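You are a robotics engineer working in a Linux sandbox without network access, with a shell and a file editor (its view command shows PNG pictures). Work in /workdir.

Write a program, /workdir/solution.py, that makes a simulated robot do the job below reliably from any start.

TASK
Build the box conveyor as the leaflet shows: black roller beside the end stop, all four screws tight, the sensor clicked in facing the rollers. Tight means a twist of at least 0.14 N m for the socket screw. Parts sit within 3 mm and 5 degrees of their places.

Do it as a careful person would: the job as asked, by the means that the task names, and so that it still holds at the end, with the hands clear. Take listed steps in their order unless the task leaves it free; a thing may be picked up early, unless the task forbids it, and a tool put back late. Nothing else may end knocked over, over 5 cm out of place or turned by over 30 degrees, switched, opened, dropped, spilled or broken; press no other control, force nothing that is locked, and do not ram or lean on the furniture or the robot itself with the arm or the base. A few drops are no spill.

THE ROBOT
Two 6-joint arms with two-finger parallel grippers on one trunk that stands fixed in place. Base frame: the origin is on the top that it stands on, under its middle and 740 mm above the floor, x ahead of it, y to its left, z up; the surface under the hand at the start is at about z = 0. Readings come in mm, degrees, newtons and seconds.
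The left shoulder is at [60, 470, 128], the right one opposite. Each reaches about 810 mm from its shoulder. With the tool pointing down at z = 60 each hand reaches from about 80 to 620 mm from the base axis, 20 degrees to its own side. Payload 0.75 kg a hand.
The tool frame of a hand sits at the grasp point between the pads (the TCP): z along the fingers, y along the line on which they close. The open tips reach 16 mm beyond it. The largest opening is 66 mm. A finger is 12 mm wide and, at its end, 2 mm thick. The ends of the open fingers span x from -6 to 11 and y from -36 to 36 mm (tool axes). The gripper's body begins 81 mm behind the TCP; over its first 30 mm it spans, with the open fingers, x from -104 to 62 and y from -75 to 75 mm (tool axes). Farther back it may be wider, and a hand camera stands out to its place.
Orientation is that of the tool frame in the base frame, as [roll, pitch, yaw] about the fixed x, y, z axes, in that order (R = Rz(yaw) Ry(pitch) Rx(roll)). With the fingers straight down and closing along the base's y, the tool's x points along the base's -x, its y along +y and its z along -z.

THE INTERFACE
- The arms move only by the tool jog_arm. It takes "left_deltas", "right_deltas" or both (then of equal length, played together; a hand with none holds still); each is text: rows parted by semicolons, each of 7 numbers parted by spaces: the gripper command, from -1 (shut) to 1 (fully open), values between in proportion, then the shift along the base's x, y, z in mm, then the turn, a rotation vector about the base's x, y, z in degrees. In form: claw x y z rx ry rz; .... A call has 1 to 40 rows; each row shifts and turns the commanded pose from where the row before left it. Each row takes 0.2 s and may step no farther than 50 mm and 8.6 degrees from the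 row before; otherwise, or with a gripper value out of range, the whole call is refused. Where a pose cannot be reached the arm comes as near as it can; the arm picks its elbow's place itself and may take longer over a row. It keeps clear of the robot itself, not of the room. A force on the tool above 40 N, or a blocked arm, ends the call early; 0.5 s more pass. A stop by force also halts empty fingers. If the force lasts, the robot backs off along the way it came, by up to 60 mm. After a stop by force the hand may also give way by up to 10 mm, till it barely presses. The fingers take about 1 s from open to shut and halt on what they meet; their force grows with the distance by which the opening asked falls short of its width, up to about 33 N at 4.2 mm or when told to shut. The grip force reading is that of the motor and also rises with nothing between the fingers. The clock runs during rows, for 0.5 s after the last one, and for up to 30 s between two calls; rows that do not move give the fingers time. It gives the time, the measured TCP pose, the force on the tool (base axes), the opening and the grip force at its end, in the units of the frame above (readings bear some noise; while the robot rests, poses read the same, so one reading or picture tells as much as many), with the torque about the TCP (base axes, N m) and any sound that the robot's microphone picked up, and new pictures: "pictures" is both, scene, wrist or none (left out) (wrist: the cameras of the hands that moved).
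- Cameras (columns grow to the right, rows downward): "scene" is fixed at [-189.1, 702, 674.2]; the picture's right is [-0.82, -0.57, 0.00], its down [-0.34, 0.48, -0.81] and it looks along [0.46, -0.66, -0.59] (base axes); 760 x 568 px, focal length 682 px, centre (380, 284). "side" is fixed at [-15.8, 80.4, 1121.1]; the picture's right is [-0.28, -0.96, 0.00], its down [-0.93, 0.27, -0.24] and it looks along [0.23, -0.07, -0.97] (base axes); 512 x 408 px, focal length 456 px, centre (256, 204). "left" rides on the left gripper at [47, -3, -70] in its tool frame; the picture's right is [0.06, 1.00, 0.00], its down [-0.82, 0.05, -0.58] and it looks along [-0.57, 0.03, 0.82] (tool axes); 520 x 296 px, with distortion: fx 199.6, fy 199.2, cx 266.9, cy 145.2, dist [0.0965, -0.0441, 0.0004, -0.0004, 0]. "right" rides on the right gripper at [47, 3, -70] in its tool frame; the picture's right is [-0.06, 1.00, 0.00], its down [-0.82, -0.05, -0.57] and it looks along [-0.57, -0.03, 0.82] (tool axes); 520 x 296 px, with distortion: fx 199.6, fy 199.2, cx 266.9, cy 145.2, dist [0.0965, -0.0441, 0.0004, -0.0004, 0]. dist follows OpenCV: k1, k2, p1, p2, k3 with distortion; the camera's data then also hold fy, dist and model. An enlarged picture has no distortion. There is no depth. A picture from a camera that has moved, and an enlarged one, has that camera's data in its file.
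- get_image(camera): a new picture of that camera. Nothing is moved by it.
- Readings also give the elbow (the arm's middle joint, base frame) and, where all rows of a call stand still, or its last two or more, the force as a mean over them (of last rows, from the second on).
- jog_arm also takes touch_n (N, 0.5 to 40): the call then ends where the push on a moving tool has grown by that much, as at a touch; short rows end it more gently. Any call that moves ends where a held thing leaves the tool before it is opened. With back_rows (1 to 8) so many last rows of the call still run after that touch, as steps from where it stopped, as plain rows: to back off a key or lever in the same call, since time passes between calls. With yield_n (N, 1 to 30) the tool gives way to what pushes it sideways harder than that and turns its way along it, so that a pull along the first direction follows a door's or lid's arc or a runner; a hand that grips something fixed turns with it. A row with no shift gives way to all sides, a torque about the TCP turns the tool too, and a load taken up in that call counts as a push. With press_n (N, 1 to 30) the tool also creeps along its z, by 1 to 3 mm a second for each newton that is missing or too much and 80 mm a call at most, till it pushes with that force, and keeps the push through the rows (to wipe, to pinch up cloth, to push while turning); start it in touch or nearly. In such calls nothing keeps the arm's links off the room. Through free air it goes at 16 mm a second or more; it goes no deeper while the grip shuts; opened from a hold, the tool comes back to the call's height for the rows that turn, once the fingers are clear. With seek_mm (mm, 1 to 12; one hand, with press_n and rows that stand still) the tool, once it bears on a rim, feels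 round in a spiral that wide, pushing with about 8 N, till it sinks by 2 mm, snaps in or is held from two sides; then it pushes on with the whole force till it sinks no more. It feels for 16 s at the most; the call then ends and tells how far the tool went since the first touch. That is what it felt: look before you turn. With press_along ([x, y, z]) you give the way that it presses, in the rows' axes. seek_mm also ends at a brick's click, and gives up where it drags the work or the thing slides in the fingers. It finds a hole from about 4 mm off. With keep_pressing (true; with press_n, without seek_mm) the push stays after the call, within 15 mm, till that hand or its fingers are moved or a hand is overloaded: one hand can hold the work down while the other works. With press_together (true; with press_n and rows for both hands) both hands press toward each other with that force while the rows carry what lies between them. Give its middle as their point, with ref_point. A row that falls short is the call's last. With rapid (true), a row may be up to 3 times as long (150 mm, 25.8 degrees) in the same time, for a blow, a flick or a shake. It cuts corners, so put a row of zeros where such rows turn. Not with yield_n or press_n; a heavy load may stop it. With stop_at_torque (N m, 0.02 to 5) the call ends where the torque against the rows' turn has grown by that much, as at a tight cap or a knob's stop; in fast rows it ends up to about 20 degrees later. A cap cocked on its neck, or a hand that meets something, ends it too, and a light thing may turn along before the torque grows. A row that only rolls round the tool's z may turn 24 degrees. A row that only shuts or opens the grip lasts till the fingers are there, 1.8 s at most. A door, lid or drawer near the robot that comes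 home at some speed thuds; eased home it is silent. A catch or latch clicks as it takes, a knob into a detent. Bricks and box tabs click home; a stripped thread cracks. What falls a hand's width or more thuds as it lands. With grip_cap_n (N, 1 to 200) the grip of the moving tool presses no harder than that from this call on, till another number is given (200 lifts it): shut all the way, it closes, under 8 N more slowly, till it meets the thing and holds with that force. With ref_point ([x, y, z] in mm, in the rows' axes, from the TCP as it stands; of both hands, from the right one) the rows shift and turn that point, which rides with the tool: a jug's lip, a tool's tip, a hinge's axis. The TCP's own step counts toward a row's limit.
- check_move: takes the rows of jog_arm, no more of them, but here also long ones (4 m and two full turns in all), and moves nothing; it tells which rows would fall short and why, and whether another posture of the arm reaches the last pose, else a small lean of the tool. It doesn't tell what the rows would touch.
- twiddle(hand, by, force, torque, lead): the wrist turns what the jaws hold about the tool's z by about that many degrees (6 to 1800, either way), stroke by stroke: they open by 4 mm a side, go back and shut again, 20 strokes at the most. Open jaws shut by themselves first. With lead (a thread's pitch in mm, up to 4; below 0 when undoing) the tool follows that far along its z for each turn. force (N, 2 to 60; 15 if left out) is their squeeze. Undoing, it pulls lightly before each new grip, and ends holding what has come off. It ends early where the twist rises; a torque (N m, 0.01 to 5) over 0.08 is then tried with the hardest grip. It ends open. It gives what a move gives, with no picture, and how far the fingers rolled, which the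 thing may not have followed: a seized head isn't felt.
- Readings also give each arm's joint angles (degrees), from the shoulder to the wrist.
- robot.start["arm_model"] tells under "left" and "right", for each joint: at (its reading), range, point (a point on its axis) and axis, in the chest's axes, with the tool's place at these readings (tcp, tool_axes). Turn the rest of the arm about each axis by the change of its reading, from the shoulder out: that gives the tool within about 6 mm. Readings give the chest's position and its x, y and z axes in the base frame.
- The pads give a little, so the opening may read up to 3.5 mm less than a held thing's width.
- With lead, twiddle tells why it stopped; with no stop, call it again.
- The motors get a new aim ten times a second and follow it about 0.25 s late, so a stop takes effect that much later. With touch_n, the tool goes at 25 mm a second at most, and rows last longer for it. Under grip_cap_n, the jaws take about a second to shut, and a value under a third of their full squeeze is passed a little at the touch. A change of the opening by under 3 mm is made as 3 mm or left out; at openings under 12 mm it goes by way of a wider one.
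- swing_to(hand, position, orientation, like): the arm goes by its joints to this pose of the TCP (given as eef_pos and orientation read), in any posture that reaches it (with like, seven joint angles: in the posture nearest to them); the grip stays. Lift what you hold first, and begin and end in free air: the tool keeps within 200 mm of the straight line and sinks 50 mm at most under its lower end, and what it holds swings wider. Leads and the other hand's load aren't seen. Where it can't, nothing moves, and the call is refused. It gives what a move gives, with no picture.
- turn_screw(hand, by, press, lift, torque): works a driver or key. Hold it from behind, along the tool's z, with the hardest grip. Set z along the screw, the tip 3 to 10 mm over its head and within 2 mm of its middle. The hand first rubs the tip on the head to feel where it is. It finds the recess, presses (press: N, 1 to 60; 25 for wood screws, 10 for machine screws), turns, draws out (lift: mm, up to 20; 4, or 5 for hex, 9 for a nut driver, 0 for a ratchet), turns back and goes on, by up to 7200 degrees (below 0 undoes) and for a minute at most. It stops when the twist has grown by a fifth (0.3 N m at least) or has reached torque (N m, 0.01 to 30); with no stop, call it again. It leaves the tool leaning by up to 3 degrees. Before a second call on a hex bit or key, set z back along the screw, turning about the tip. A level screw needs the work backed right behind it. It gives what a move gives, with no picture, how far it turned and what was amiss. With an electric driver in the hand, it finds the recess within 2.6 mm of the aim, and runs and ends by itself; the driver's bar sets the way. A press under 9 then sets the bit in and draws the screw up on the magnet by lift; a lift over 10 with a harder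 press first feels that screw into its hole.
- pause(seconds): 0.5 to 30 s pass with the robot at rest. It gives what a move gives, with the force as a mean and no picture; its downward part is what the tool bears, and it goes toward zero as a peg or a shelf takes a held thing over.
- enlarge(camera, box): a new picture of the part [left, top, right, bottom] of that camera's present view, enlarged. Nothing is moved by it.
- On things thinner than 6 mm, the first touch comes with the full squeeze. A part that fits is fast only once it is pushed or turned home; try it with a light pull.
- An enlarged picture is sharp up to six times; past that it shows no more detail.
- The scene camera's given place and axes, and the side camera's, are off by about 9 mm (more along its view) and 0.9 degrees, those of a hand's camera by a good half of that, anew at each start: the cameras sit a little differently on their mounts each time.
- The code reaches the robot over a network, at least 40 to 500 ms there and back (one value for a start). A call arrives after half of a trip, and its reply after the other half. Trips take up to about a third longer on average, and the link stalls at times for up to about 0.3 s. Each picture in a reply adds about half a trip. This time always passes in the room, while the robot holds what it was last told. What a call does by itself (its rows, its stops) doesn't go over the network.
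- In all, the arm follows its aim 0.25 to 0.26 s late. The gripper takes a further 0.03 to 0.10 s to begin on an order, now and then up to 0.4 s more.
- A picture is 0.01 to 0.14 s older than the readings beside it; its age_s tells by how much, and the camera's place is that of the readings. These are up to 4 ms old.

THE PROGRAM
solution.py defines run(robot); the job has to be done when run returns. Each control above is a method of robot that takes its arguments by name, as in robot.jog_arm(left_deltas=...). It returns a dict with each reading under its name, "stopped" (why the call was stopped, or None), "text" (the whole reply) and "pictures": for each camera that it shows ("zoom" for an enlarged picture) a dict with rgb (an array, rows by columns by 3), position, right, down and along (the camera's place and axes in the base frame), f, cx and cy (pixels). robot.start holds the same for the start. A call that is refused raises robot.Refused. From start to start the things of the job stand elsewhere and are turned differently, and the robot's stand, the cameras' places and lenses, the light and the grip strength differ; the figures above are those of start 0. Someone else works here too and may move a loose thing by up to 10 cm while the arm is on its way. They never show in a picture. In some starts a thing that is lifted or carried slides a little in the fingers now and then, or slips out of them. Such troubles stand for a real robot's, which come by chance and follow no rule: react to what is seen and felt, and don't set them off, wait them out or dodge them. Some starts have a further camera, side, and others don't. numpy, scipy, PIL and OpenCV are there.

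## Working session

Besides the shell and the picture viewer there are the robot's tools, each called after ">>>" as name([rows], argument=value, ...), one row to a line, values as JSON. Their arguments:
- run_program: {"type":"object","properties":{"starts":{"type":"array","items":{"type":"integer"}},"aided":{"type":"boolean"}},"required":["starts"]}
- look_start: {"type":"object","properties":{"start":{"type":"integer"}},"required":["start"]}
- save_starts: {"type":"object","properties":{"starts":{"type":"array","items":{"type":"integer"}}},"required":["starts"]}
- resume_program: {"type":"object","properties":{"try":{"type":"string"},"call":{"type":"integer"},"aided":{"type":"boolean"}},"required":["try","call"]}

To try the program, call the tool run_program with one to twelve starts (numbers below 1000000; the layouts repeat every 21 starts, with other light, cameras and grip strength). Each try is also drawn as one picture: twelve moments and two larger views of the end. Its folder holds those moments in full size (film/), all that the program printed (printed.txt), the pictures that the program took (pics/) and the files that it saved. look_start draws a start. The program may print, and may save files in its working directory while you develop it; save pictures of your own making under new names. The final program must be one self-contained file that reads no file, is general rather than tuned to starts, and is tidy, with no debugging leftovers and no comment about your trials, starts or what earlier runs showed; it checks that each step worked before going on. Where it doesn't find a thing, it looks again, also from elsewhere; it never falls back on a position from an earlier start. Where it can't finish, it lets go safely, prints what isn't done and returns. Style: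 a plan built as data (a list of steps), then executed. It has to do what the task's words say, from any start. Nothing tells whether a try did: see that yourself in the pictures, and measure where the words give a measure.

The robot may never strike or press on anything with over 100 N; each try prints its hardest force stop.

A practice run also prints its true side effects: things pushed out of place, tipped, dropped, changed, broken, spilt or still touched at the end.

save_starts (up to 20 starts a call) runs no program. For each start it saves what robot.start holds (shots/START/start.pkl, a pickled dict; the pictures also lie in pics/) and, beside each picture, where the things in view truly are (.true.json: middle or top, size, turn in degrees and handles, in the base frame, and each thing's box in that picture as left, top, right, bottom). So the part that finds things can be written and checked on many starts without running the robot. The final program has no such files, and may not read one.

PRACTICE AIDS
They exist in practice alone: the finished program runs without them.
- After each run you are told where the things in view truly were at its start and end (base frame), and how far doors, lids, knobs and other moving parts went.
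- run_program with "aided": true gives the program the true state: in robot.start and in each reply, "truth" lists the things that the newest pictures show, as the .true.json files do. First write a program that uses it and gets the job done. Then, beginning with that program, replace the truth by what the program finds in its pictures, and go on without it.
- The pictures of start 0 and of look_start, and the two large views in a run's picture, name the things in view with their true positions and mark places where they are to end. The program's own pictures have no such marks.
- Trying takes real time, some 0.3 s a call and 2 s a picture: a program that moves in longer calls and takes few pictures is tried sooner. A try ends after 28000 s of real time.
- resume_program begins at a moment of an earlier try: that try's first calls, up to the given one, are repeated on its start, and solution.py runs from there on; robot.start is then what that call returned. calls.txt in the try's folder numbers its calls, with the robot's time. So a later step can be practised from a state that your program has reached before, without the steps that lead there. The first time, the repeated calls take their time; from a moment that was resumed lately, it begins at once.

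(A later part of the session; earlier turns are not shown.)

```bash
cd /workdir && cat src/j_plan.py; cat runs/035_start38/notes.txt | cut -c1-200
```

```text
# ---------------------------------------------------------------- grasps and routes

BACK_OFF = 45.0
TABLE = Shape().box((-500, 1000), (-1000, 1000), (-50, -1.5)).solids


def down(yaw, pitch=0.0):
    """The tool pointing down; a positive pitch lifts the side of its camera."""
    return turn(z=yaw) @ turn(y=180 + pitch)


class Hold:
    """A way to hold a part: the tool's pose in the part's axes, the width gripped, and the opening on the way there."""

    def __init__(self, T, width, opening, cost):
        self.T, self.width, self.opening, self.cost = T, width, opening, cost


def allow(kind, T, depth, width, cost=0.0):
    """Adds holds that bring a point of the pads, so far from the fingers' ends, to the origin of T."""
    for spare, tight in ((15, 0.0), (8, 2.0)):
        kind.holds.append(Hold(T @ shift(-2.0, 0, depth - 16), width, width + spare, cost + tight))


def list_holds():
    pitches = (-36, -24, -12, 0, 12, 24, 36)
    for kind in ROLLERS:
        kind.turns = [turn(x=roll) @ turn(z=yaw) for roll in range(0, 360, 10) for yaw in (0, 180)]
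        for x, pitch in product((-26, -16, -6, 8, 22), pitches):
            hold = shift(x) @ down(0, pitch)
            unseen = apply(inv(hold), (-62, 0, 0))[0] - 42
            allow(kind, hold, 7, 2 * kind.radius, (x / 22) ** 2 + np.clip(unseen, 0, 4))
    for kind in (RAIL, END_STOP):
        kind.turns = [np.eye(4), turn(z=180)]
        kind.skews = [turn(x=roll) @ T for roll in (-17, -10, 10, 17) for T in kind.turns]
    for x, z, pitch in product((0, -8, 8, -18, 18, -30, 30), (-2, 0, 2), pitches):
        allow(RAIL, shift(x, 0, z + 5.5 * abs(np.sin(pitch * RAD))) @ down(0, pitch), 0, 26, (x / 5) ** 2 + z + 2)
    for x, z, pitch in product((0, -12, 12, -28, 28), (6, 10), pitches):
        allow(END_STOP, shift(x, 0, z) @ down(0, pitch), 6, 20, (x / 8) ** 2 + z / 4)
    for yaw, pitch in product((0, 180), range(-180, 180, 10)):
        for z in (0, 6, 12):
            allow(SENSOR, shift(z=z) @ down(yaw + 90, pitch), 6, 24, 3.0 * (10 < pitch < 50))
        allow(SENSOR, shift(0, -1.5, 10) @ down(yaw, pitch), 6, 23, 15)
    SCREW.turns = [turn(z=yaw) for yaw in range(0, 360, 10)]
    for depth, pitch in product((3, 5), (-110, -95, -81, -65, -48, -40, -32, -20, 0, 20, 32, 40, 48, 65, 81, 95, 110)):
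        allow(SCREW, shift(z=10) @ down(0, pitch), depth, 13, (5 - depth) / 2 + (pitch > 0) * 2)
    for kind in (SCREW, *ROLLERS):
        kind.skews = [T @ shift(y=y) for y in (-5, 5) for T in kind.turns]
    for lean, yaw, depth in product((81, 90), (0, 180), (2.5, 4)):
        allow(SCREW, turn(x=-lean) @ down(yaw), depth, 27.5, 3)
    for x, yaw, pitch in product((-50, -25, 0), (0, 180), pitches):
        allow(HOLDER, shift(x, 0, 9 + 5.5 * abs(np.sin(pitch * RAD))) @ down(yaw, pitch), 0, 36)


def strain(arm, tools):
    """How near the joints come to their limits at these poses; infinite beyond them."""
    q = arm.links.joints(tools) - arm.calibration.offsets()
    margin = np.minimum(q - JOINT_RANGES[:, 0], JOINT_RANGES[:, 1] - q)
    return np.where(margin.min(-1) < 0, np.inf, 3 * (np.clip(1 - margin / 18, 0, 1) ** 2).sum(-1))


def room_for(arm, tools, opening, solids, extra=np.zeros((0, 4)), far=20.0):
    """How far the hand (with extra balls) and the forearm stay from the solids at each of these poses."""
    if len(tools) > 1000:
        return np.hstack([room_for(arm, half, opening, solids, extra, far) for half in np.array_split(tools, 2)])
    balls = np.vstack([hand_balls(opening), extra])
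    centres = balls[:, :3] @ np.swapaxes(tools[:, :3, :3], 1, 2) + tools[:, None, :3, 3]
    q = arm.links.joints(tools)
    elbows, wrists = arm.links.elbows(q), tools[:, :3, 3] - arm.links.hand * tools[:, :3, 2]
    forearm = np.stack([elbows + share * (wrists - elbows) for share in (0, 0.3, 0.6, 0.8)], 1)
    radii, fingers = balls[:, 3] + 3 * (balls[:, 3] > 0), balls[:, 3] == 0
    groups = ((centres[:, fingers], 0.0), (centres[:, ~fingers], radii[~fingers]), (forearm, np.array([72.0, 45, 40, 40])))
    folding = arm.links.fold_room(arm.links.tools(q - arm.calibration.offsets()), opening)
    return np.min([folding] + [clearances(points, radius, solids, far).min(1) for points, radius in groups], 0)


def leaning(tools):
    """A cost for how far the tool leans, and for how far its fingers stand at different heights."""
    tilt, slant = np.degrees(np.arccos(np.clip(-tools[..., 2, 2], -1, 1))), np.degrees(np.arcsin(np.abs(tools[..., 2, 1]).clip(0, 1)))
    return np.where((tilt < 53) & (slant < 32), (tilt / 30) ** 2 + (slant / 12) ** 2, np.inf)


def rate(arm, kind, holds, T, solids, given=0.0, most=900, picking=False):
    """For each hold of a part at T: the cost (added to the given one) of its best turn, and that turn."""
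    turns = np.array(kind.turns + kind.skews * picking)
    tools = (T @ turns)[None] @ np.array([hold.T for hold in holds])[:, None]
    cost = leaning(tools) + np.reshape(given, (-1, 1))
    cost[:, len(kind.turns):] += 6
    chosen = np.nonzero(np.isfinite(cost))
    ways = np.array([tools[chosen], tools[chosen] @ shift(z=-BACK_OFF / 2), tools[chosen] @ shift(z=-BACK_OFF),
                     raised(tools[chosen], BACK_OFF / 2), raised(tools[chosen], BACK_OFF)])
    estimate = cost[chosen] + strain(arm, ways[::2]).max(0)
    best = np.argsort(estimate)[:min(most, np.isfinite(estimate).sum())]
    openings, final = np.array([holds[h].opening for h in chosen[0][best]]), np.full(cost.shape, np.inf)
    for opening in set(openings):
        each = best[openings == opening]
        poses = ways[:, each].reshape(-1, 4, 4)
        room = room_for(arm, poses, opening, solids, far=8.0).reshape(5, -1).min(0)
        room = np.minimum(room, 2 * room_for(arm, ways[0, each], opening, TABLE))
        final[chosen[0][each], chosen[1][each]] = np.where(room > 0.8, estimate[each] + 14 / np.clip(room, 0.8, 8) - 1.75, np.inf)
    return final.min(1), turns[final.argmin(1)]


class Move:
    """A pick: which arm takes which thing how, and where it lays it down if it cannot bring it to its goal."""

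    def __init__(self, cost=np.inf, arm=None, thing=None, hold=None, turn=None, spot=None):
        self.cost, self.arm, self.thing, self.hold, self.turn, self.spot = cost, arm, thing, hold, turn, spot

    def tool(self):
        return self.thing.T @ self.turn @ self.hold.T


class Planner:
    def __init__(self, world, arms):
        self.world, self.arms, self.chance = world, arms, np.random.default_rng(1)
        self.failures = dict.fromkeys(arms, 0)

    def burden(self, thing):
        """A cost for each hold of a thing: high if other parts lean on it, and mixed up if the fingers have missed it before."""
        lifted = np.array([apply(raised(thing.T, dz), thing.kind.spine) for dz in (12, 24)])
        others = [s for other in self.world.things if other is not thing and other.kind in PARTS for s in other.solids()]
        leant_on = clearances(lifted, 0.4 * thing.kind.radius, others).min(initial=1) < 0
        return 25.0 * leant_on + int(thing.misses) * self.chance.uniform(1, 9, len(thing.kind.holds))

    def finals(self, kind, goal, solids):
        """For each arm, the cost of each hold at the goal; one that would merely set the part upright counts as a long detour."""
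        base = np.array([hold.cost for hold in kind.holds])
        detour = base + 50 + 3 * leaning(goal @ np.array([hold.T for hold in kind.holds]))
        return {arm: np.minimum(rate(arm, kind, kind.holds, goal, solids, base + 4 * self.failures[arm])[0], detour) for arm in self.arms}

    def first_move(self, things, goal, aside, most=900):
        """The best way to bring one of these things to the goal, or to a spot from which it can get there."""
        kind, best, sources = things[0].kind, Move(), []
        base, finals = np.array([hold.cost for hold in kind.holds]), self.finals(kind, goal, self.world.solids(things))
        for thing, arm in product(things, self.arms):
            costs, turns = rate(arm, kind, kind.holds, thing.T, self.world.solids([thing]), base + self.burden(thing), most, True)
            sources.append((costs, arm, thing, turns))
            total = costs + np.where(finals[arm] - base < 50, finals[arm] - base, np.inf)
            if total.min() < best.cost and not aside:
                best = Move(total.min(), arm, thing, kind.holds[total.argmin()], turns[total.argmin()])
        costs, arm, thing, turns = min(sources, key=lambda source: source[0].min())
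        if best.cost > costs.min() + 18 and np.isfinite(costs.min()):
            cost, h, spot = self.relay(arm, kind, kind.holds, costs, finals, self.world.solids([thing]))
            if cost + 12 < best.cost:
                best = Move(cost, arm, thing, kind.holds[h], turns[h], spot)
        return self.first_move(things, goal, aside, 30000) if best.arm is None and most < 30000 else best

    def free_spots(self, kind, solids):
        """Some poses in which a part would lie on the bare table, each with the room around it."""
        bare, count = self.world.bare, int(3000 + kind.length ** 2 / 5)
        green = cv2.erode((closed(bare.values.astype(np.float32), 2) > 0.6).astype(np.uint8), disc((kind.radius + 8) / bare.cell))
        turned = np.array([turn(z=yaw) @ rest for yaw in range(0, 360, 3) for rest in kind.rests[:1 if kind is SCREW else 3]])
        spots = self.chance.choice(turned, count)
        spots[:, :2, 3] = self.chance.uniform((90, -430), (480, 430), (count, 2))
        spines = kind.spine @ np.swapaxes(spots[:, :3, :3], 1, 2) + spots[:, None, :3, 3]
        column, row = np.moveaxis(np.clip(bare.cells(spines), 0, np.array(green.shape[::-1]) - 1), -1, 0)
        on_top = green[row, column].all(1)
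        room = clearances(spines[on_top], kind.radius, solids, 40.0).min(1)
        return zip(spots[on_top][room > 14], room[room > 14])

    def relay(self, arm, kind, holds, costs, finals, solids):
        """The best free spot at which this arm can lay a part down so that an arm can take it on to its goal."""
        best, tried = (np.inf, 0, None), 0
        for spot, room in self.free_spots(kind, solids):
            first = rate(arm, kind, holds, spot, solids, costs, 10)[0] + (40 - room) / 8
            if first.min() < best[0]:
                second = min(rate(other, kind, kind.holds, spot, solids, finals[other], 10)[0].min() for other in self.arms)
                best, tried = min(best, (first.min() + min(second, 100), first.argmin(), spot), key=lambda b: b[0]), tried + 1
            if tried > (400 if best[0] > 50 else 150):
                break
        return best

    def handiest(self, kind, T, solids):
        """The cost, arm and hold of the easiest way to grip a thing at this pose."""
        costs = np.array([rate(arm, kind, kind.holds, T, solids)[0] for arm in self.arms])
        a, h = np.unravel_index(costs.argmin(), costs.shape)
        return costs.min(), self.arms[a], kind.holds[h]

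    def way_aside(self, holder, thing):
        """The shift of the screw holder that frees a thing best, or None if the holder is not in the way."""
        others = self.world.solids([thing, holder])
        rim = apply(holder.T, np.array(list(product(np.linspace(-98, 98, 15), (-34, 0, 34), [3]))))
        options = [(self.handiest(thing.kind, thing.T, others + holder.solids())[0] - 8, None)]
        for sweep in [shift(*rot(angle * Z)[0] * 36) for angle in range(0, 360, 30)]:
            if clearances(apply(sweep, rim)[None], 0.0, others + thing.solids()).min() > 8:
                options.append((self.handiest(thing.kind, thing.T, others + HOLDER.bulk.placed(sweep @ holder.T))[0], sweep))
        return min(options, key=lambda option: option[0])[1]

    def rake(self, thing, count=24000):
        """The best arm, pose of its shut fingers behind or on a thing (in the thing's axes), and shift by which to sweep it."""
        kind, solids, options = thing.kind, self.world.solids([thing]), []
        spine = apply(thing.T, kind.spine)
        point = spine[-1] if kind is SCREW else spine.mean(0)
        high = [solid for solid in solids if solid[1][:, 2].max() > point[2]]
        angle, length, behind, *angles = self.chance.uniform((0, 15, 0, 0, 145, -30), (360, 35, 85, 360, 215, 30), (count, 6)).T
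        way, tools = np.c_[np.cos(angle * RAD), np.sin(angle * RAD), 0 * angle], np.tile(np.eye(4), (count, 1, 1))
        tools[:, :3, :3] = Rotation.from_euler("ZYX", np.transpose(angles), degrees=True).as_matrix()
        tools[:, :3, 3] = point + np.outer(np.cos(behind * RAD), kind.radius * Z) - (kind.radius + 4) * np.sin(behind * RAD)[:, None] * way
        tools = tools @ shift(-2.4, 0, -16)
        ends = tools.copy()
        ends[:, :3, 3] += length[:, None] * way
        free = np.array([clearances(spine + (k * length[:, None] * way)[:, None], kind.radius, high).min(1) for k in (0.5, 1.3)])
        merit = behind / 3 + free[1] / 2 + length / 4 + 5 * np.abs((tools[:, :3, 0] * way).sum(1)) - leaning(tools) / 2
        for arm in self.arms:
            cost, room = np.where(free.min(0) > -2, -merit, np.inf), np.full(count, 12.0)
            for poses in (tools, ends, raised(tools, BACK_OFF), raised(ends, BACK_OFF)):
                left = np.flatnonzero(np.isfinite(cost) & (room > 1))
                cost[left] += strain(arm, poses[left]) / 4
                left = left[np.isfinite(cost[left])]
                room[left] = np.minimum(room[left], room_for(arm, poses[left], 0.0, high, far=12.0))
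            cost = np.where(room > 1, cost + 20 / np.maximum(room, 1), np.inf)
            for k in np.argsort(cost)[:min(8, np.isfinite(cost).sum())]:
                sweep = ends[k] @ inv(tools[k])
                options.append((cost[k] + min(self.handiest(kind, sweep @ thing.T, solids)[0], 45) / 2, arm, inv(thing.T) @ tools[k], sweep))
        if not options:
            raise Trouble(f"no hand can get at the {kind.name}")
        return min(options, key=lambda option: option[0])[1:]

    def route(self, arm, goal):
        """Joint angles of the lowest path to the goal that keeps the arm and its load clear."""
        start, solids, options = arm.tool, self.world.solids() + TABLE, []
        limits = JOINT_RANGES.T + arm.calibration.offsets()
        load = np.c_[apply(inv(arm.hold.T), arm.part.spine), np.full(len(arm.part.spine), arm.part.radius)] if arm.part else np.zeros((0, 4))
        for height, share in product((0, 120, 165, 215, 270), (0, 0.5, 1)):
            ups = [arm.links.drawn_in(raised(T, max(height - T[2, 3], 0)), 0) if height > T[2, 3] else T for T in (start, goal)]
            q = arm.links.joints(np.array([start, ups[0]] + [arm.links.drawn_in(T, share) for T in ups if share] + [ups[1], goal]))
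            q[1:-1] = np.clip(q[1:-1], np.minimum(limits[0], q[[0, -1]].min(0)), np.maximum(limits[1], q[[0, -1]].max(0)))
            tools = arm.links.tools(np.vstack([np.linspace(a, b, 2 + int(np.abs(b - a).max() / 2.5)) for a, b in zip(q, q[1:])]))
            room = room_for(arm, tools, arm.gap, solids, load, 30.0)
            need = np.minimum(*(room[k] + 0.3 * np.linalg.norm(tools[:, :3, 3] - tools[k, :3, 3], axis=1) for k in (0, -1))).clip(None, 22)
            options.append(((room - need).min(), arm.links.tools(q)))
            if options[-1][0] > -1:
                break
        return [arm.joints_for(T) for T in max(options, key=lambda option: option[0])[1][1:]]


list_holds()
0 1114s STEP 17 set screw 4
0 1114s  plan right screw 187.7 -510.7 5.7 cost 29 tilt 31 hold 2 0 14 -90 0 -0 open 42.50 spot 90 -195 6
1 1117s    open r 42.50 gap 42.9
3 1122s    move r tool 214.8 -525.5 61.7 miss -0.3 0.2 0.6 F 3 1 7 
5 1122s   confirm True screw 189.2 -510.9 6.0 err -7.8 -0.9 1.0 fits scr:0.77/113/1.0
6 1124s    move r tool 206.1 -520.3 42.0 miss -0.2 0.3 0.0 F 2 -0 6 
8 1124s   confirm True screw 189.6 -511.3 6.0 err -7.4 -1.3 1.0 fits scr:0.77/126/1.0
9 1126s    move r tool 200.2 -517.3 29.3 miss 0.1 0.0 -0.4 F 3 -1 8 
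10 1127s    move r tool 197.0 -514.9 22.4 miss 0.3 0.1 -0.5 F 2 -2 8 
11 1128s    open r 0 gap 7.2
12 1129s    open r 42.50 gap 42.0
13 1131s    move r tool 214.1 -526.4 59.0 miss -1.6 0.6 -1.0 F -0 1 -12 
13 1131s !! set screw 4: the fingers missed the screw
14 1133s    move r tool 214.1 -526.5 103.5 miss -0.1 -0.2 -0.5 F 1 -1 -10 
14 1133s  plan right screw 189.6 -511.3 6.0 cost 35 tilt 31 hold 2 0 14 -90 0 -0 open 42.50 spot 144 45 5
14 1133s  plan right screw 189.6 -511.3 6.0 cost 35 tilt 31 hold 2 0 14 -90 0 -0 open 42.50 spot 144 45 5
15 1138s    open r 42.50 gap 42.0
17 1140s    move r tool 216.6 -527.7 61.9 miss 0.2 -0.2 0.6 F 2 -2 7 
19 1140s   confirm True screw 195.4 -500.6 5.8 err -7.6 -1.6 0.8 fits scr:0.77/112/1.0
19 1140s  plan right screw 195.4 -500.6 5.8 cost 29 tilt 31 hold 2 0 14 -90 0 -0 open 35.50 spot 388 -404 6
20 1143s    open r 35.50 gap 35.1
22 1145s    move r tool 223.1 -515.3 60.8 miss 0.1 0.3 -0.3 F -12 3 2 
24 1145s   confirm True screw 196.1 -500.9 6.0 err -6.9 -1.9 1.0 fits scr:0.77/112/1.0
25 1147s    move r tool 215.1 -509.5 42.5 miss 1.0 -0.2 0.7 F 2 -2 7 
27 1147s   confirm True screw 196.5 -501.1 6.0 err -6.5 -2.1 1.0 fits scr:0.77/115/1.0
28 1149s    move r tool 207.6 -506.4 29.4 miss -0.1 -0.2 -0.1 F 3 0 8 
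29 1150s    move r tool 203.9 -504.6 23.0 miss -0.1 -0.3 0.3 F 2 -2 8 
30 1151s    open r 0 gap 7.2
31 1152s    open r 35.50 gap 35.1
32 1154s    move r tool 223.3 -514.1 58.4 miss -0.8 0.6 -2.0 F 0 0 -12 
32 1154s !! set screw 4: the fingers missed the screw
33 1156s    move r tool 223.3 -514.4 102.3 miss -0.1 -0.3 -1.2 F 0 0 -10 
33 1156s  plan right screw 196.5 -501.1 6.0 cost 33 tilt 32 hold 2 0 14 -90 0 -0 open 42.50 spot 349 -424 6
34 1159s    open r 66.00 gap 66.0
36 1167s    move r tool 196.8 -502.0 78.4 miss 0.4 -1.0 0.9 F -2 1 8 
38 1167s   confirm True screw 198.4 -485.4 5.6 err -8.6 -0.4 0.6 fits scr:0.83/124/0.8
38 1167s  aside 190.8 -342.7 -0.3 False
38 1167s  rake right 198.4 -485.4 5.6 way 21.0 -27.8 truth [207.0, -485.0, 5.0, 81]
39 1171s    open r 0 gap 0.0
41 1176s    move r tool 194.4 -486.6 64.7 miss -0.1 1.0 0.1 F 1 -2 7 
42 1178s    move r tool 193.5 -487.6 34.9 miss -0.9 -0.1 0.3 F 2 -2 7 
43 1179s    move r tool 191.5 -484.7 20.7 miss -2.9 2.9 5.0 F -5 2 34 
44 1182s !! set screw 4: the right arm was stopped: stopped in row 11 (right hand): the force on the tool passed its limit at 40 N (the readings are from after the stop); the commanded pose is now the
45 1183s    open r 15.00 gap 13.5
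46 1185s    move r tool 197.7 -491.0 68.7 miss -2.2 1.1 -1.8 F -1 1 -11 
46 1185s  plan right screw 198.4 -485.4 5.6 cost 33 tilt 31 hold 2 0 14 -90 0 -0 open 35.50 spot 145 43 6
47 1188s    open r 66.00 gap 65.7
48 1193s    move r tool 224.7 -501.7 73.2 miss 0.2 -1.2 2.8 F 2 0 7 
50 1193s   confirm True screw 202.9 -491.3 5.6 err -8.1 -1.3 0.6 fits scr:0.72/108/0.9
50 1193s  aside 190.8 -342.7 -0.3 False
50 1193s  rake right 202.9 -491.3 5.6 way 32.2 -2.2 truth [211.0, -490.0, 5.0, 81]
51 1196s    open r 0 gap 0.0
53 1200s    move r tool 197.8 -497.4 63.0 miss 0.8 -0.0 -0.3 F -12 1 0 
54 1201s    move r tool 198.0 -496.6 33.2 miss 1.0 0.9 -0.2 F 3 -2 7 
55 1202s    move r tool 197.3 -496.4 32.8 miss 0.3 1.1 -0.6 F 4 0 2 
56 1203s    move r tool 196.6 -497.7 32.8 miss -0.4 -0.2 -0.6 F 0 2 3 
57 1205s    move r tool 193.3 -496.8 21.2 miss -3.8 0.6 6.7 F 0 -0 36 
58 1208s !! set screw 4: the right arm was stopped: stopped in row 11 (right hand): the force on the tool passed its limit at 40 N (the readings are from after the stop); the commanded pose is now the
59 1209s    open r 15.00 gap 13.5
60 1211s    move r tool 202.4 -497.9 69.6 miss -2.7 -0.3 -2.5 F -0 1 -11 
60 1211s  plan right screw 202.9 -491.3 5.6 cost 34 tilt 17 hold 12 0 12 0 -85 0 open 21 spot 95 -189 5
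61 1215s    open r 66.00 gap 66.0
62 1218s    move r tool 230.5 -507.2 71.9 miss 1.5 -0.7 1.6 F 14 -4 -2 
64 1218s   confirm True screw 208.5 -492.7 5.7 err -8.5 -0.7 0.7 fits scr:0.74/110/0.8
64 1218s  aside 190.8 -342.7 -0.3 False
64 1218s  rake right 208.5 -492.7 5.7 way 26.9 17.0 truth [217.0, -492.0, 5.0, 81]
65 1222s    open r 0 gap 0.0
67 1224s    move r tool 202.8 -509.7 66.9 miss 1.3 0.4 1.3 F 3 -0 5 
68 1225s    move r tool 202.8 -510.2 36.9 miss 1.4 -0.1 1.3 F 3 -0 7 
69 1226s    move r tool 200.5 -510.7 36.1 miss -1.0 -0.7 0.3 F 1 1 4 
70 1228s    move r tool 201.0 -511.1 35.9 miss -0.5 -1.0 0.1 F -11 3 -2 
71 1229s    move r tool 201.0 -510.9 35.5 miss -0.5 -0.9 -0.3 F 12 -7 -5 
72 1231s    move r tool 201.5 -510.2 17.0 miss -0.1 -0.2 0.3 F 1 -3 7 
73 1233s    move r tool 227.8 -493.2 16.6 miss -0.6 -0.2 -0.1 F -12 2 2 
74 1235s    move r tool 228.2 -492.8 65.3 miss -0.2 0.2 -0.5 F 0 -0 -11 
75 1237s    open r 66.00 gap 66.0
76 1239s    move r tool 248.8 -499.7 70.4 miss 0.7 -0.4 -0.1 F 1 -1 -9 
78 1239s   confirm True screw 208.5 -472.4 5.6 err -8.5 -0.4 0.6 fits scr:0.80/117/0.9
78 1239s  plan right screw 208.5 -472.4 5.6 cost 33 tilt 33 hold -7 0 17 0 115 0 open 21 spot 325 -334 6
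78 1239s  plan right screw 208.5 -472.4 5.6 cost 33 tilt 33 hold -7 0 17 0 115 0 open 21 spot 325 -334 6
79 1242s    open r 21 gap 21.3
81 1248s    move r tool 233.0 -494.2 59.7 miss -0.4 0.2 0.8 F -1 -0 4 
83 1248s   confirm True screw 208.5 -473.0 5.3 err -8.5 -1.0 0.3 fits scr:0.82/119/0.8
84 1249s    move r tool 223.8 -489.8 40.7 miss 1.2 -0.6 0.9 F 3 -2 7 
86 1249s   confirm True screw 208.6 -472.6 5.1 err -8.4 -0.6 0.1 fits scr:0.81/119/0.9
87 1251s    move r tool 215.3 -486.5 27.7 miss -0.4 -1.2 0.3 F 3 -2 8 
88 1252s    move r tool 215.0 -484.9 26.7 miss -0.7 0.5 -0.7 F 13 -5 -6 
89 1254s    move r tool 212.6 -484.5 21.6 miss 0.7 -1.0 1.0 F 5 -2 12 
90 1254s    move r tool 212.7 -484.4 21.3 miss 0.8 -0.9 0.7 F 5 -6 15 
91 1256s    open r 0 gap 12.0
92 1258s    move r tool 210.7 -482.0 64.4 miss -1.0 0.9 -1.0 F 0 1 -12 
94 1258s   measure True tool 210.8 -482.0 64.4 hold -6.4 0.1 18.5 1.3 111.8 -1.9 err -8.7 -0.4 0.2 S 230.3 108.6 q 7 125 7 78 -102 0.86/93 fra:0.80/32/1.0
95 1262s    move r tool 327.4 -342.1 67.9 miss 0.6 2.0 0.6 F 15 6 -1 
97 1262s   measure True tool 327.6 -342.2 67.5 hold -5.8 -0.2 19.5 0.4 111.7 -0.1 err -7.3 -2.3 -0.2 S 230.3 108.7 q 8 116 15 54 -93 0.85/95 fra:0.78/59/1.0
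98 1265s    move r tool 327.4 -342.6 31.6 miss 0.5 1.1 0.2 F 2 1 6 
99 1266s    move r tool 327.8 -343.4 22.8 miss 0.9 0.3 2.4 F 0 -0 18 
100 1267s    open r 21 gap 21.6
101 1268s    move r tool 328.8 -349.1 42.0 miss 0.4 0.1 0.2 F -0 0 -12 
102 1269s    move r tool 330.4 -353.7 64.6 miss 0.2 0.2 0.7 F 0 1 -11 
104 1269s   confirm True screw 325.8 -333.0 5.5 err -7.2 -2.0 0.5 fits scr:0.84/118/0.8
104 1269s  plan right screw 325.8 -333.0 5.5 cost 8 tilt 41 hold 8 0 21 -0 -140 -0 open 28 spot False
105 1271s    open r 28 gap 27.6
106 1278s    move r tool 336.6 -380.2 48.7 miss -2.2 0.3 -1.1 F -1 2 4 
108 1278s   confirm True screw 325.8 -332.8 5.3 err -7.2 -1.8 0.3 fits scr:0.84/127/0.7
109 1280s    move r tool 334.2 -366.0 31.8 miss -0.7 0.0 -0.9 F 3 -1 7 
111 1280s   confirm True screw 325.8 -332.5 5.2 err -7.2 -1.5 0.2 fits scr:0.85/131/0.5
112 1282s    move r tool 332.3 -356.4 21.3 miss -0.1 0.3 -0.1 F 4 -2 7 
113 1283s    move r tool 330.8 -350.7 14.8 miss -0.3 0.9 -0.6 F 3 -1 7 
114 1284s    open r 0 gap 11.7
115 1286s    move r tool 331.1 -350.2 58.8 miss -0.2 -0.3 -0.7 F -1 0 -12 
116 1294s    move r seat -0.3 -0.1 36.5 ends 0.0 -0.0 -0.0 miss -0.2 0.3 0.5 F 2 2 7 
118 1294s   measure True seat -1.6 0.9 34.0 ends 0.1 -0.0 -0.0 hold 8.9 -0.5 21.2 -0.1 -140.5 -0.1 err -3.8 -0.8 0.1 S 230.3 108.6 q 44 60 35 49 -60 0.82/100 fra:0.82/313/1.0
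119 1296s    move r seat -1.1 -0.1 18.0 ends 0.0 -0.0 -0.0 miss -0.2 1.1 0.0 F 2 2 6 
121 1296s   measure True seat -1.0 -0.2 18.7 ends 0.2 0.0 -0.0 hold 8.4 -0.4 20.7 -0.2 -141.6 -0.3 err -3.9 -0.3 -0.2 S 230.3 108.6 q 45 62 36 47 -61 0.83/104 fra:0.80/300/1.0
122 1298s    move r seat -0.3 0.3 17.9 ends 0.0 0.0 -0.0 miss 0.3 0.2 0.9 F -10 -20 -2 
123 1299s    move r seat -0.5 -0.1 17.6 ends 0.0 0.0 -0.0 miss -0.1 0.4 0.6 F -7 -18 1 
124 1300s    move r seat 1.4 -0.2 14.5 ends -0.1 0.0 -0.0 miss -0.3 -1.0 -1.5 F -1 -1 4 
125 1301s    move r seat 0.2 0.0 7.0 ends -0.0 0.0 -0.0 miss 0.0 -0.2 0.0 F 0 4 6 
126 1302s    move r seat -0.3 -0.3 -0.6 ends 0.0 0.1 -0.0 miss -0.1 0.3 3.4 F 3 5 11 
128 1302s   measure True seat 1.0 0.3 0.3 ends -0.6 -0.1 -0.0 hold 9.1 -0.5 19.0 -0.1 -137.9 -0.2 err -3.4 -2.4 0.3 S 230.3 108.7 q 47 62 37 46 -62 0.83/58 fra:0.81/292/1.0
129 1304s    open r 28 gap 27.9
130 1305s    move r tool 237.6 89.4 102.6 miss 1.1 0.0 3.3 F 10 20 -4 
131 1306s    move r tool 242.3 76.1 121.5 miss -0.1 -0.2 1.3 F 9 21 -3 
133 1306s    home 0.81 84 1.0 -0.3 -0.0 -0.5 0.2 -0.3 0.0 score 22 -18
```

```bash
cd /workdir && sed -n 1,280p src/k_job.py
```

```text
# ---------------------------------------------------------------- the job

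# Places for looking, given for the left hand: x, y, z, yaw and pitch.
SURVEY = [(330, 130, 235, 0, 0), (370, 130, 215, 70, -10), (350, 130, 215, -80, 10), (200, 130, 215, -80, 0), (220, 130, 215, 0, 20),
          (200, 150, 215, 80, 0), (300, 400, 215, 80, 0), (300, 400, 215, 0, 20), (300, 400, 215, -80, 0), (390, 400, 215, 0, 0)]
PARKING = (300, 410, 225, 0, 0)
FINGER_BOX, PIXELS_PER_MM = (150, 70, 400, 200), 3.5
IN_HAND_COVER = spread(3, 0.5, 2, 1.0, 4, 1.0)
SLIP_COVER = spread(4, 0.6, 4, 1.5, 9, 1.5)
PADS = np.array(list(product((-2, 2, 6), [0], (4, 8, 12, 15))), float)
TIGHT, HEAD = 0.14, 11.7  # the twist asked of a screw, and the opening that the fingers read on its head


def station(arm, x, y, z, yaw, pitch):
    return shift(x, arm.sign * y, z) @ down(arm.sign * yaw, pitch)


class Job:
    def __init__(self, robot):
        self.robot, self.sounds, belief = robot, [], Belief()
        self.arms = [Arm(robot, side, belief, self.sounds) for side in ("left", "right")]
        self.world = World(belief, self.arms)
        self.planner = Planner(self.world, self.arms)
        self.last_seen, self.lost, self.hunts, self.holder_moved = np.array([300.0, 0.0, 0.0]), False, 0, False

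    # ---- moving and looking

    def travel(self, arm, goal, *beyond):
        """Takes a hand to a goal, if it can also go on from there through the poses beyond."""
        for other in self.arms:
            if other is not arm:
                self.park(other)
        route = self.planner.route(arm, goal)
        arm.check(route + [arm.joints_for(T) for T in beyond])
        arm.follow(route)

    def park(self, arm):
        goal = station(arm, *PARKING)
        if np.linalg.norm(gap_to(arm.tool, goal)[:3]) > 40:
            arm.follow(self.planner.route(arm, goal))

    def pictures(self, arm, *focus):
        """A wide view, and a close one of each set of points."""
        views = [arm.eye.view(arm.picture(), arm.gap)]
        for points in focus:
            pixels = np.clip(views[0].project(points), 0, views[0].size)
            half = np.maximum(np.ptp(pixels, axis=0) / 2 + 14, (52, 36))
            middle = np.clip((pixels.min(0) + pixels.max(0)) / 2 + (5, -2), half, views[0].size - half)
            if half[0] < 170 and half[1] < 140:
                f = PIXELS_PER_MM * np.linalg.norm(np.mean(points, 0) - views[0].T[:3, 3])
                views.append(arm.eye.view(shrunk(arm.picture(np.r_[middle - half, middle + half]), f), arm.gap))
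        return views

    def survey(self):
        """Calibrates both hands on the frame and finds all things."""
        world, views = self.world, []
        for arm in self.arms:
            arm.open(WIDEST)
            pictures = []
            for place in SURVEY:
                self.travel(arm, station(arm, *place))
                pictures += [arm.picture()] if pictures else [arm.picture(FINGER_BOX), arm.picture()]
            arm.eye.tune(pictures[:5], arm.gap)
            own = [arm.eye.view(picture, arm.gap) for picture in pictures[1:]]
            if not any(world.find_frame([own[k] for k in order]) for order in ((2, 0, 4), (4, 3, 0), (3, 2, 1))):
                raise Trouble("the frame is not in sight")
            for k in (4, 3, 0, 1, 5, 7, 8, 9, 6):
                world.observe([own[k]], world.frame)
            views += own
        world.find_room([view.eye.correct(view) for view in views])
        world.find_all(views)
        for kind in PARTS:
            if world.missing(kind):
                self.hunt(kind)

    def hunt(self, kind):
        """Looks for missing parts from other places, first from near where something was last seen."""
        world, views, self.lost, self.hunts = self.world, [], False, self.hunts + 1
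        for arm in sorted(self.arms, key=lambda a: -a.sign * self.last_seen[1]):
            arm.open(WIDEST)
            goals = [moved(station(arm, *place), self.planner.chance.uniform(-1, 1, 6) * (20, 20, 0, 0, 0, 8)) for place in SURVEY]
            for goal in sorted(goals, key=lambda T: np.linalg.norm(T[:2, 3] - self.last_seen[:2])):
                self.travel(arm, goal)
                views += self.pictures(arm)
                world.tie(views[-1])
                if len(views) > 1:
                    world.search(views, kind, 0.77 if len(views) < 6 else 0.72, FLOORS[:1 if len(views) % 4 else 3])
                if not world.missing(kind):
                    return
        world.search(views, kind, 0.64, FLOORS)
        if kind in (SENSOR, END_STOP) and world.missing(kind):
            for _, T in sorted(world.leads(views, kind, FLOORS), key=lambda lead: -lead[0])[:1]:
                world.add(kind, T)

    def look_at(self, arm, thing):
        """Pictures of a thing from where the hand is; they also renew the frame's pose if they show it."""
        views, frame = self.pictures(arm, np.vstack([corners for _, corners in thing.solids()])), self.world.frame
        if sighted(views[0], apply(raised(frame.T, WALL_TOP), frame.kind.spine), []).mean() > 0.3:
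            self.world.observe(views[:1], frame)
        return views

    def approach(self, thing):
        """Brings a hand to where it has a good view of a thing, from another side each time; gives that arm."""
        solids, blockers, options = self.world.solids(), self.world.blockers([thing]), []
        for arm, yaw, pitch, far in product(self.arms, range(-180, 180, 15), (-25, 0, 25), (0, 1)):
            T = shift(*thing.T[:3, 3]) @ down(yaw, pitch) @ shift(z=-65 - 35 * far - thing.kind.radius)
            eye = (T @ arm.eye.mount)[:3, 3]
            covered = hidden(eye, apply(thing.T, thing.kind.spine), blockers).mean() + (thing.kind is SENSOR and not faces(thing.T, eye))
            cost = strain(arm, T) + 100 / max(room_for(arm, T[None], WIDEST, solids)[0], 0.1) + 20 * covered + 10 * far
            options.append((cost + abs(pitch - 25 * (thing.kind is SENSOR)) / 8 + self.planner.chance.uniform(0, 8), arm, T))
        _, arm, T = min(options, key=lambda option: option[0])
        arm.open(WIDEST)
        self.travel(arm, T)
        return arm

    def sight(self, arm, thing):
        """Measures a loose thing from close by; if it is not there, looks for it round about."""
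        world, views = self.world, self.look_at(arm, thing)
        if not world.confirm(views, thing):
            world.refuted.append(thing.T[:3, 3])
            world.remove(thing)
            world.search(views, thing.kind, 0.74, FLOORS)
            self.last_seen, self.lost = thing.T[:3, 3], True
            raise Trouble(f"the {thing.kind.name} is not where it was")

    def loaded(self):
        """The arm that holds a part, if any."""
        return next((arm for arm in self.arms if arm.part), None)

    def goal_of(self, kind):
        """Where the next part of a kind belongs."""
        return self.world.frame.T @ next(step.seat for step in PLAN if step.kind is kind and step not in self.world.seated)

    def has_slipped(self, arm):
        """Whether the part has left the fingers; if so, it may have dropped into its seat, or else has to be looked for."""
        if not arm.part or -5.5 < arm.gap - arm.hold.width < 4:
            return False
        if np.linalg.norm(gap_to(arm.load(), self.goal_of(arm.part))[:3]) < 50:
            self.world.add(arm.part, self.goal_of(arm.part))
        self.last_seen, self.lost, arm.part = arm.tool[:3, 3], True, None
        return True

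    def check_grip(self, arm):
        if self.has_slipped(arm):
            raise Trouble("the part is not in the fingers")

    def measure(self, arm, *focus):
        """Measures where the frame is and how the part sits in the fingers, allowing for a slip; tells whether it made the part out."""
        self.check_grip(arm)
        kind, to_part, taken = arm.part, adjoint(arm.hold.T @ shift(z=12)), arm.tool @ inv(arm.taken)
        views, blockers = self.pictures(arm, *focus), self.world.blockers()
        fit = kept = refine(kind, views, taken, to_part @ IN_HAND_COVER @ to_part.T, blockers, arm.load())
        if fit.share < (0.6 if kind in ROLLERS else 0.72):
            slips = [taken @ twist(to_part @ (x, 0, z, 0, pitch, 0)) for x, z, pitch in product((0, -8, 8), (0, 5, -7), (0, -15, 15))]
            fits = [refine(kind, views, T, to_part @ SLIP_COVER @ to_part.T, blockers) for T in slips]
            pinched = [f for f in fits if f.good and clearances(apply(arm.tool, PADS)[None], 0.0, kind.shape.placed(f.T)).min() < 0]
            fit = max([kept] + pinched, key=lambda f: f.score + 0.08 * kept.count * (f is kept))
        CUR['hand'] = '%.2f/%d' % (fit.share, fit.count)
        if fit.good:
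            sight = unit(fit.T[:3, 3] - views[0].T[:3, 3])
            doubt = 0.5 * (kind.length < 60) * sight @ (taken[:3, 3] - fit.T[:3, 3])  # the size of a small part says little of its distance
            arm.hold = Hold(inv(shift(*doubt * sight) @ fit.T) @ arm.tool, arm.hold.width, arm.hold.opening, 0.0)
            arm.taken = arm.taken if fit is kept else arm.hold.T
        self.world.observe(views, self.world.frame, blockers=kind.shape.placed(arm.load()))
        return fit.good

    # ---- picking and laying down

    def pick(self, move):
        """Takes a thing up, unless it turns out to lie elsewhere than was planned for."""
        arm, thing = move.arm, move.thing
        planned = move.tool()
        thing.misses += 0.5
        arm.open(move.hold.opening)
        self.travel(arm, planned @ shift(z=-BACK_OFF), planned, raised(planned, BACK_OFF))
        for distance in (BACK_OFF / 2, 8):
            self.sight(arm, thing)
            change = gap_to(planned, move.tool())
            if np.linalg.norm(change[:3]) > 7 or np.linalg.norm(change[3:]) > 9:
                return
            arm.slide(move.tool() @ shift(z=-distance))
        thing.misses += 0.5
        if arm.settle(move.tool() @ shift(z=-8), 1.2, 3) < 4:
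            arm.slide(move.tool())
            if arm.settle(move.tool(), 1.2, 1) < 7:
                arm.open(0)
        if not -5.5 < arm.gap - move.hold.width < 4:
            arm.open(move.hold.opening)
            arm.slide(arm.tool @ shift(z=-BACK_OFF))
            raise Trouble(f"the fingers missed the {thing.kind.name}")
        slip = untwist(inv(move.tool()) @ arm.tool) * (1, 0, 1, 0, 1, 0)
        arm.part, arm.hold = thing.kind, Hold(move.hold.T @ twist(slip), move.hold.width, move.hold.opening, 0.0)
        arm.taken, arm.origin, arm.spot, arm.misses = arm.hold.T, arm.load(), move.spot, 0
        self.world.remove(thing)
        arm.slide(raised(arm.tool, BACK_OFF), pace=10)
        self.check_grip(arm)

    def rake(self, thing):
        """Sweeps a small thing a little way with the shut fingers, to where it is easier to get hold of."""
        arm, hold, sweep = self.planner.rake(thing)
        start = thing.T @ hold
        arm.open(0)
        self.travel(arm, raised(start, BACK_OFF), start, sweep @ start)
        arm.settle(raised(start, 15), 1.0, 4)
        arm.slide(raised(start, -4), pace=4, free=False)
        arm.slide(raised(sweep @ start, -4), pace=4, free=False)
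        arm.slide(raised(sweep @ start, BACK_OFF))
        self.world.put(thing, shift(*sweep[:3, 3] / 2) @ thing.T)
        thing.misses = 1
        self.sight(self.approach(thing), thing)

    def make_way(self, thing):
        """Draws the screw holder a little aside, once only, if it keeps the hands from a thing; tells whether it did."""
        holder = next(iter(self.world.of(HOLDER)), None)
        sweep = self.planner.way_aside(holder, thing) if holder and not self.holder_moved else None
        if sweep is None:
            return False
        cost, arm, hold = self.planner.handiest(HOLDER, holder.T, self.world.solids())
        if not np.isfinite(cost):
            return False
        arm.open(hold.opening)
        self.travel(arm, holder.T @ hold.T @ shift(z=-BACK_OFF), holder.T @ hold.T, sweep @ holder.T @ hold.T)
        self.world.observe(self.pictures(arm), holder)
        arm.settle(holder.T @ hold.T @ shift(z=-15), 1.2, 3)
        arm.slide(holder.T @ hold.T)
        arm.open(0)
        if abs(arm.gap - hold.width) > 5:
            raise Trouble("the fingers missed the screw holder")
        self.holder_moved, thing.misses = True, 0
        arm.slide(sweep @ arm.tool, pace=4, free=False)
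        self.world.put(holder, sweep @ holder.T)
        arm.open(hold.opening)
        arm.slide(arm.tool @ shift(z=-BACK_OFF))
        self.world.observe(self.pictures(arm), holder)
        return True

    def fetch(self, things, aside=False):
        """Takes up one of the things; one that offers no good hold is looked at closely, and then swept into the open."""
        move = self.planner.first_move(things, self.goal_of(things[0].kind), aside)
        thing = move.thing or min(things, key=lambda each: each.misses)
        stubborn = thing.misses >= (2 if move.arm else 1) and self.world.lies_loose(thing)
        if move.arm and not stubborn and (thing.confirmed or thing.kind is not SENSOR):
            return self.pick(move)
        self.sight(self.approach(thing), thing)
        if not stubborn:
            thing.misses += move.arm is None
        elif not self.make_way(thing):
            self.rake(thing)

    def let_go(self, arm):
        """Opens the fingers and backs off; gives the thing that was held."""
        thing = self.world.add(arm.part, arm.load())
        arm.part = None
        arm.open(arm.hold.opening)
        arm.slide(arm.tool @ shift(z=-BACK_OFF / 2))
        arm.slide(arm.tool @ shift(z=-BACK_OFF / 2))
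        return thing

    def landing(self, arm, T):
        """How the held part is best turned to come down at T, or None if it cannot."""
        costs, turns = rate(arm, arm.part, [arm.hold], T, self.world.solids())
        return turns[0] if np.isfinite(costs[0]) else None

    def lay_down(self, arm):
        """Lays the part on a free spot of the table from which it can be taken to its seat, or else back where it was."""
        kind, solids = arm.part, self.world.solids()
        self.measure(arm, apply(arm.load(), kind.spine))
        if arm.spot is None or self.landing(arm, arm.spot) is None:
            finals = self.planner.finals(kind, self.goal_of(kind), solids)
            arm.spot = self.planner.relay(arm, kind, [arm.hold], np.zeros(1), finals, solids)[2]
        spot = arm.origin
        if arm.spot is not None:
            spot = arm.spot @ self.landing(arm, arm.spot)
            spot = raised(spot, -kind.lowest(spot))
        self.travel(arm, raised(spot, BACK_OFF) @ arm.hold.T)
        self.measure(arm, apply(arm.load(), kind.spine))
        arm.slide(raised(spot, 8) @ arm.hold.T)
        arm.slide(raised(spot, -3) @ arm.hold.T, pace=4, free=False)
        self.sight(arm, self.let_go(arm))
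```

```bash
cd /workdir && sed -n 281,530p src/k_job.py; cat tail.py
```

```text
    # ---- fitting parts

    def accept(self, arm, thing, step):
        """Looks whether a thing is home in the seat of a step, and if so counts it to the frame."""
        home = self.world.is_home(self.look_at(arm, thing), thing, step.seat)
        if home:
            self.world.build_in(thing, step)
        return home

    def insert(self, arm, step, turned):
        """Brings the held part into its seat; tells whether it is there when the hand has let go."""
        kind, world = arm.part, self.world

        def aim(height, x=0.0, y=0.0):
            return raised(world.frame.T @ shift(x, y) @ step.seat, height) @ turned @ arm.hold.T

        def height():
            return (arm.load()[:3, 3] - (world.frame.T @ step.seat)[:3, 3])[2]

        def measure():
            return self.measure(arm, *[apply(world.frame.T @ step.seat, ends) for ends in kind.ends])

        arm.misses += 1
        self.travel(arm, aim(kind.above + 22))
        measure()
        arm.slide(aim(kind.above + 4))
        measure()
        arm.settle(aim(kind.above + 3), 0.8, 2)
        arm.slide(aim(kind.entry + 2), pace=6, free=False)
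        probe, inside = kind.entry - 7, kind.entry - 4
        arm.slide(aim(probe), pace=4, free=False)
        for radius in (2.0, 3.5):
            if height() > inside:
                circle = [aim(probe, radius * np.cos(a), radius * np.sin(a)) for a in np.radians(np.arange(0, 406, 45))]
                arm.follow([arm.joints_for(T) for T in circle + [aim(probe)]], free=False)
        for _ in range(2):
            if height() < inside:
                arm.slide(aim(-4), pace=4, free=False)
                seen = measure()
                astray = np.abs(apply(arm.load(), kind.spine) - apply(world.frame.T @ step.seat @ turned, kind.spine))[:, :2].max()
                if height() < kind.play and (kind is not SCREW or (seen and astray < 3)):
                    return self.accept(arm, self.let_go(arm), step)
        self.planner.failures[arm] += 1
        arm.slide(aim(kind.above + 10))
        return False

    def seat(self, step):
        """One move towards seating a part; tells whether it is seated."""
        kind, world = step.kind, self.world
        goal, arm = world.frame.T @ step.seat, self.loaded()
        if arm:
            turned = self.landing(arm, goal) if arm.spot is None and arm.misses < 3 else None
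            return self.lay_down(arm) if turned is None else self.insert(arm, step, turned)
        if world.missing(kind) and (self.lost or not world.of(kind)):
            self.hunt(kind)
        if not world.of(kind):
            raise Trouble(f"no {kind.name} is in sight")
        astray = [thing for thing in world.of(kind) if np.linalg.norm(thing.T[:3, 3] - goal[:3, 3]) < 30]
        for thing in astray[:1]:
            for _ in range(2):
                arm = self.approach(thing)
                if self.accept(arm, thing, step):
                    return True
            self.sight(arm, thing)
        return self.fetch(astray or world.of(kind))

    def reach_down(self, place, over, opening, yaws, pitches=(0,), roll=None):
        """Brings the handier arm over a place on the frame; gives it, and its pose with the fingers' ends there."""
        options, solids = [], self.world.solids([self.world.frame])
        for arm, yaw, pitch in product(self.arms, yaws, pitches):
            T = shift(*place[:3, 3]) @ down(yaw, pitch) @ shift(z=-16)
            tools = np.array([self.world.frame.T @ raised(T, dz) for dz in (0, over)])
            cost = strain(arm, tools).mean() + 30 / max(room_for(arm, tools, opening, solids).min(), 0.1) + abs(pitch) / 4
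            cost += self.planner.failures[arm] * self.planner.chance.uniform(0, 4)
            options.append((cost + (0 if roll is None else abs(arm.links.joints(tools[0])[5] - roll) / 10), arm, T))
        _, arm, T = min(options, key=lambda option: option[0])
        self.planner.failures[arm] += 1
        arm.open(opening)
        self.travel(arm, raised(self.world.frame.T @ T, over))
        return arm, T

    def gauge(self, arm, step):
        """How far the head of a screw that has been set stands over the rail."""
        frame, halfway = self.world.frame, raised(step.seat, 4)
        views = self.pictures(arm, np.vstack([corners for _, corners in SCREW.shape.placed(frame.T @ halfway)]))
        self.world.observe(views, frame)
        cover, blockers = spread(0.7, 0.7, 4, 2, 2, 0.01), self.world.blockers()
        fits = [refine(SCREW, views, frame.T @ halfway, cover, blockers, frame.T @ raised(step.seat, z)) for z in np.linspace(0, 8, 4)]
        fit = max(fits, key=lambda f: f.score)
        if not fit.good:
            self.world.take_out(step.after)
            raise Trouble("the screw cannot be made out in its hole")
        return (inv(frame.T @ step.seat) @ fit.T)[2, 3]

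    def tighten(self, step):
        """Turns a screw in with the fingers; tells whether its head is down and has twice taken more than the twist asked."""
        frame = self.world.frame
        arm, T = self.reach_down(step.seat @ shift(z=6), 25, 21, range(-180, 180, 10), roll=-145)
        self.gauge(arm, step)
        arm.settle(raised(frame.T @ T, 12), 0.7, 3)
        arm.slide(raised(frame.T @ T, -3), pace=4, free=False)
        rail, sinking, proofs = arm.reading[2, 3], 1.0, 0
        arm.slide(raised(arm.tool, 16))
        for _ in range(16):
            out = self.gauge(arm, step)
            if out < 1.3 and proofs >= 2:
                return True
            height, aside, turns = (1.8, 2.5, [12] * 24) if out < 1.3 else (out + 1.0, 1.5, [145] * 2)
            goal = frame.T @ T @ shift(-aside)
            goal = raised(goal, rail + height + sinking - arm.calibration.reading_for(goal)[2, 3])
            arm.settle(raised(goal, 6), 0.7, 3)
            arm.slide(goal, pace=4, free=False)
            arm.relax()
            arm.open(0)
            sinking += 0.6 * (rail + height - arm.reading[2, 3])
            roll, z0 = arm.q[5], arm.reading[2, 3]
            twists = self.stroke(arm, turns) if abs(arm.gap - HEAD) < 2 else []
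            note('  stroke', height, 'z', z0 - rail, arm.reading[2, 3] - rail, 'gap', arm.gap, fmt(twists, 2))
            proofs += sum(felt > TIGHT + 0.04 for felt in twists) >= 2 and arm.reading[2, 3] > rail + 0.3
            arm.open(21)
            arm.slide(raised(arm.tool, 14))
            arm.roll(roll - arm.q[5])
        return False

    def stroke(self, arm, turns):
        """Rolls the gripping hand till the fingers slip round the head, or off it; gives the twists felt."""
        twists = []
        try:
            for degrees in turns:
                if arm.gap > HEAD - 2 and sum(felt > TIGHT + 0.04 for felt in twists) < 3:
                    twists.append(arm.roll(degrees))
        except Trouble:
            if arm.gap > HEAD - 2:
                raise
        return twists

    def snapped(self):
        """Whether the sensor has been heard to snap in, and not to pop out since."""
        return [sound for sound in self.sounds if sound in ("snap", "pop")][-1:] == ["snap"]

    def click(self, step):
        """Grips the sensor low down and pushes it straight into its socket, harder and harder; tells whether it is fast."""
        if self.snapped():
            return True
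        frame = self.world.frame
        arm, T = self.reach_down(step.seat @ shift(z=-3), BACK_OFF, 52, (90, -90), (0, 4, -4, 8, -8, 14, -14, 20, -20))
        self.world.observe(self.pictures(arm), frame)
        arm.slide(raised(frame.T @ T, 25))
        self.world.observe(self.pictures(arm), frame)
        goal = frame.T @ T @ shift(-2.0)
        arm.settle(raised(goal, 8), 0.7, 3)
        arm.slide(goal, pace=4)
        arm.relax()
        try:
            arm.open(0)
            if abs(arm.gap - 23) > 2:
                self.world.take_out(step.after)
                raise Trouble("the sensor does not stand in its socket")
            q = arm.q
            for force in (5, 9, 13, 17, 22):
                if not self.snapped():
                    arm.push(q, force)
            arm.relax()
        finally:
            arm.open(52)
        arm.slide(raised(goal, BACK_OFF))
        return self.snapped()

    def clear_frame(self, step):
        """One move towards taking out what lies in the frame; tells whether it is empty."""
        if self.loaded():
            return self.lay_down(self.loaded())
        for kind in [kind for kind in PARTS if self.lost and self.world.missing(kind)]:
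            self.hunt(kind)
        for thing in self.world.of(*PARTS):
            points = apply(inv(self.world.frame.T) @ thing.T, thing.kind.spine)
            if ((np.abs(points[:, 0] - 10) < 180) & (np.abs(points[:, 1]) < 70)).any():
                return self.fetch([thing], aside=True)
        return True

    def find_things(self, step):
        self.survey()
        return True

    def rest(self, step):
        for arm in self.arms:
            self.park(arm)
        return True

    def recover(self):
        """After trouble: finds out what the hands still hold, and gets them clear."""
        for arm in self.arms:
            with suppress(Trouble, self.robot.Refused):
                if arm.part:
                    arm.open(0)
                    if self.has_slipped(arm):
                        arm.open(arm.hold.opening)
                elif arm.opening == 0:
                    arm.open(arm.gap + 15)
                if arm.tool[2, 3] < 110:
                    arm.slide(arm.links.drawn_in(raised(arm.tool, BACK_OFF), 0))

    def do(self, step):
        """Works at a step till it is done, or till it has been tried too often."""
        self.planner.failures, self.hunts = dict.fromkeys(self.arms, 0), 0
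        for _ in range(40):
            try:
                if self.hunts > 6 or (step.after and step.after not in self.world.seated and not self.do(step.after)):
                    break
                if step.action(self, step):
                    return True
            except (Trouble, self.robot.Refused) as trouble:
                print(f"{step.name}: {trouble}")
                self.recover()
        return False

    def put_away(self, step):
        """One move towards empty hands; tells whether they are empty."""
        arm = self.loaded()
        return self.lay_down(arm) if arm else True


class Step:
    """What to do, with which kind of part, where that belongs on the frame, and which step must have seated it."""

    def __init__(self, name, action, kind=None, seat=None, after=None):
        self.name, self.action, self.kind, self.seat, self.after = name, action, kind, seat, after


def set_and_fasten(name, kind, seat, verb, action, depth):
    first = Step(f"set {name}", Job.seat, kind, raised(seat, depth))
    return first, Step(f"{verb} {name}", action, seat=seat, after=first)


HOLES = [shift(x, y, WALL_TOP + 8) for y in (RAIL_LINE, -RAIL_LINE) for x in (SCREW_AT, -SCREW_AT)]
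PLAN = [
    Step("find the parts", Job.find_things),
    Step("clear the frame", Job.clear_frame),
    *[Step(f"seat steel roller {k + 1}", Job.seat, STEEL_ROLLER, shift(x, 0, 40) @ turn(z=90)) for k, x in enumerate(SLOTS[-2::-1])],
    Step("seat the black roller", Job.seat, BLACK_ROLLER, shift(SLOTS[-1], 0, 40) @ turn(z=90)),
    *[Step(f"seat rail {k + 1}", Job.seat, RAIL, shift(0, y, WALL_TOP + 7)) for k, y in enumerate((RAIL_LINE, -RAIL_LINE))],
    *[step for k, hole in enumerate(HOLES) for step in set_and_fasten(f"screw {k + 1}", SCREW, hole, "tighten", Job.tighten, 5)],
    Step("seat the end stop", Job.seat, END_STOP, shift(END_WALL, 0, END_WALL_TOP + 16) @ turn(z=90)),
    *set_and_fasten("the sensor", SENSOR, shift(*SOCKET, 66), "click in", Job.click, 1),
    Step("take the hands away", Job.rest),
]
GIVING_UP = [Step("put down what is held", Job.put_away), PLAN[-1]]
def run(robot):
    job = Job(robot)
    for k, step in enumerate(PLAN):
        if not job.do(step):
            for last in GIVING_UP:
                job.do(last)
            print("Not done:", ", ".join(left.name for left in PLAN[k:]))
            return
    print("The conveyor is built.")
```

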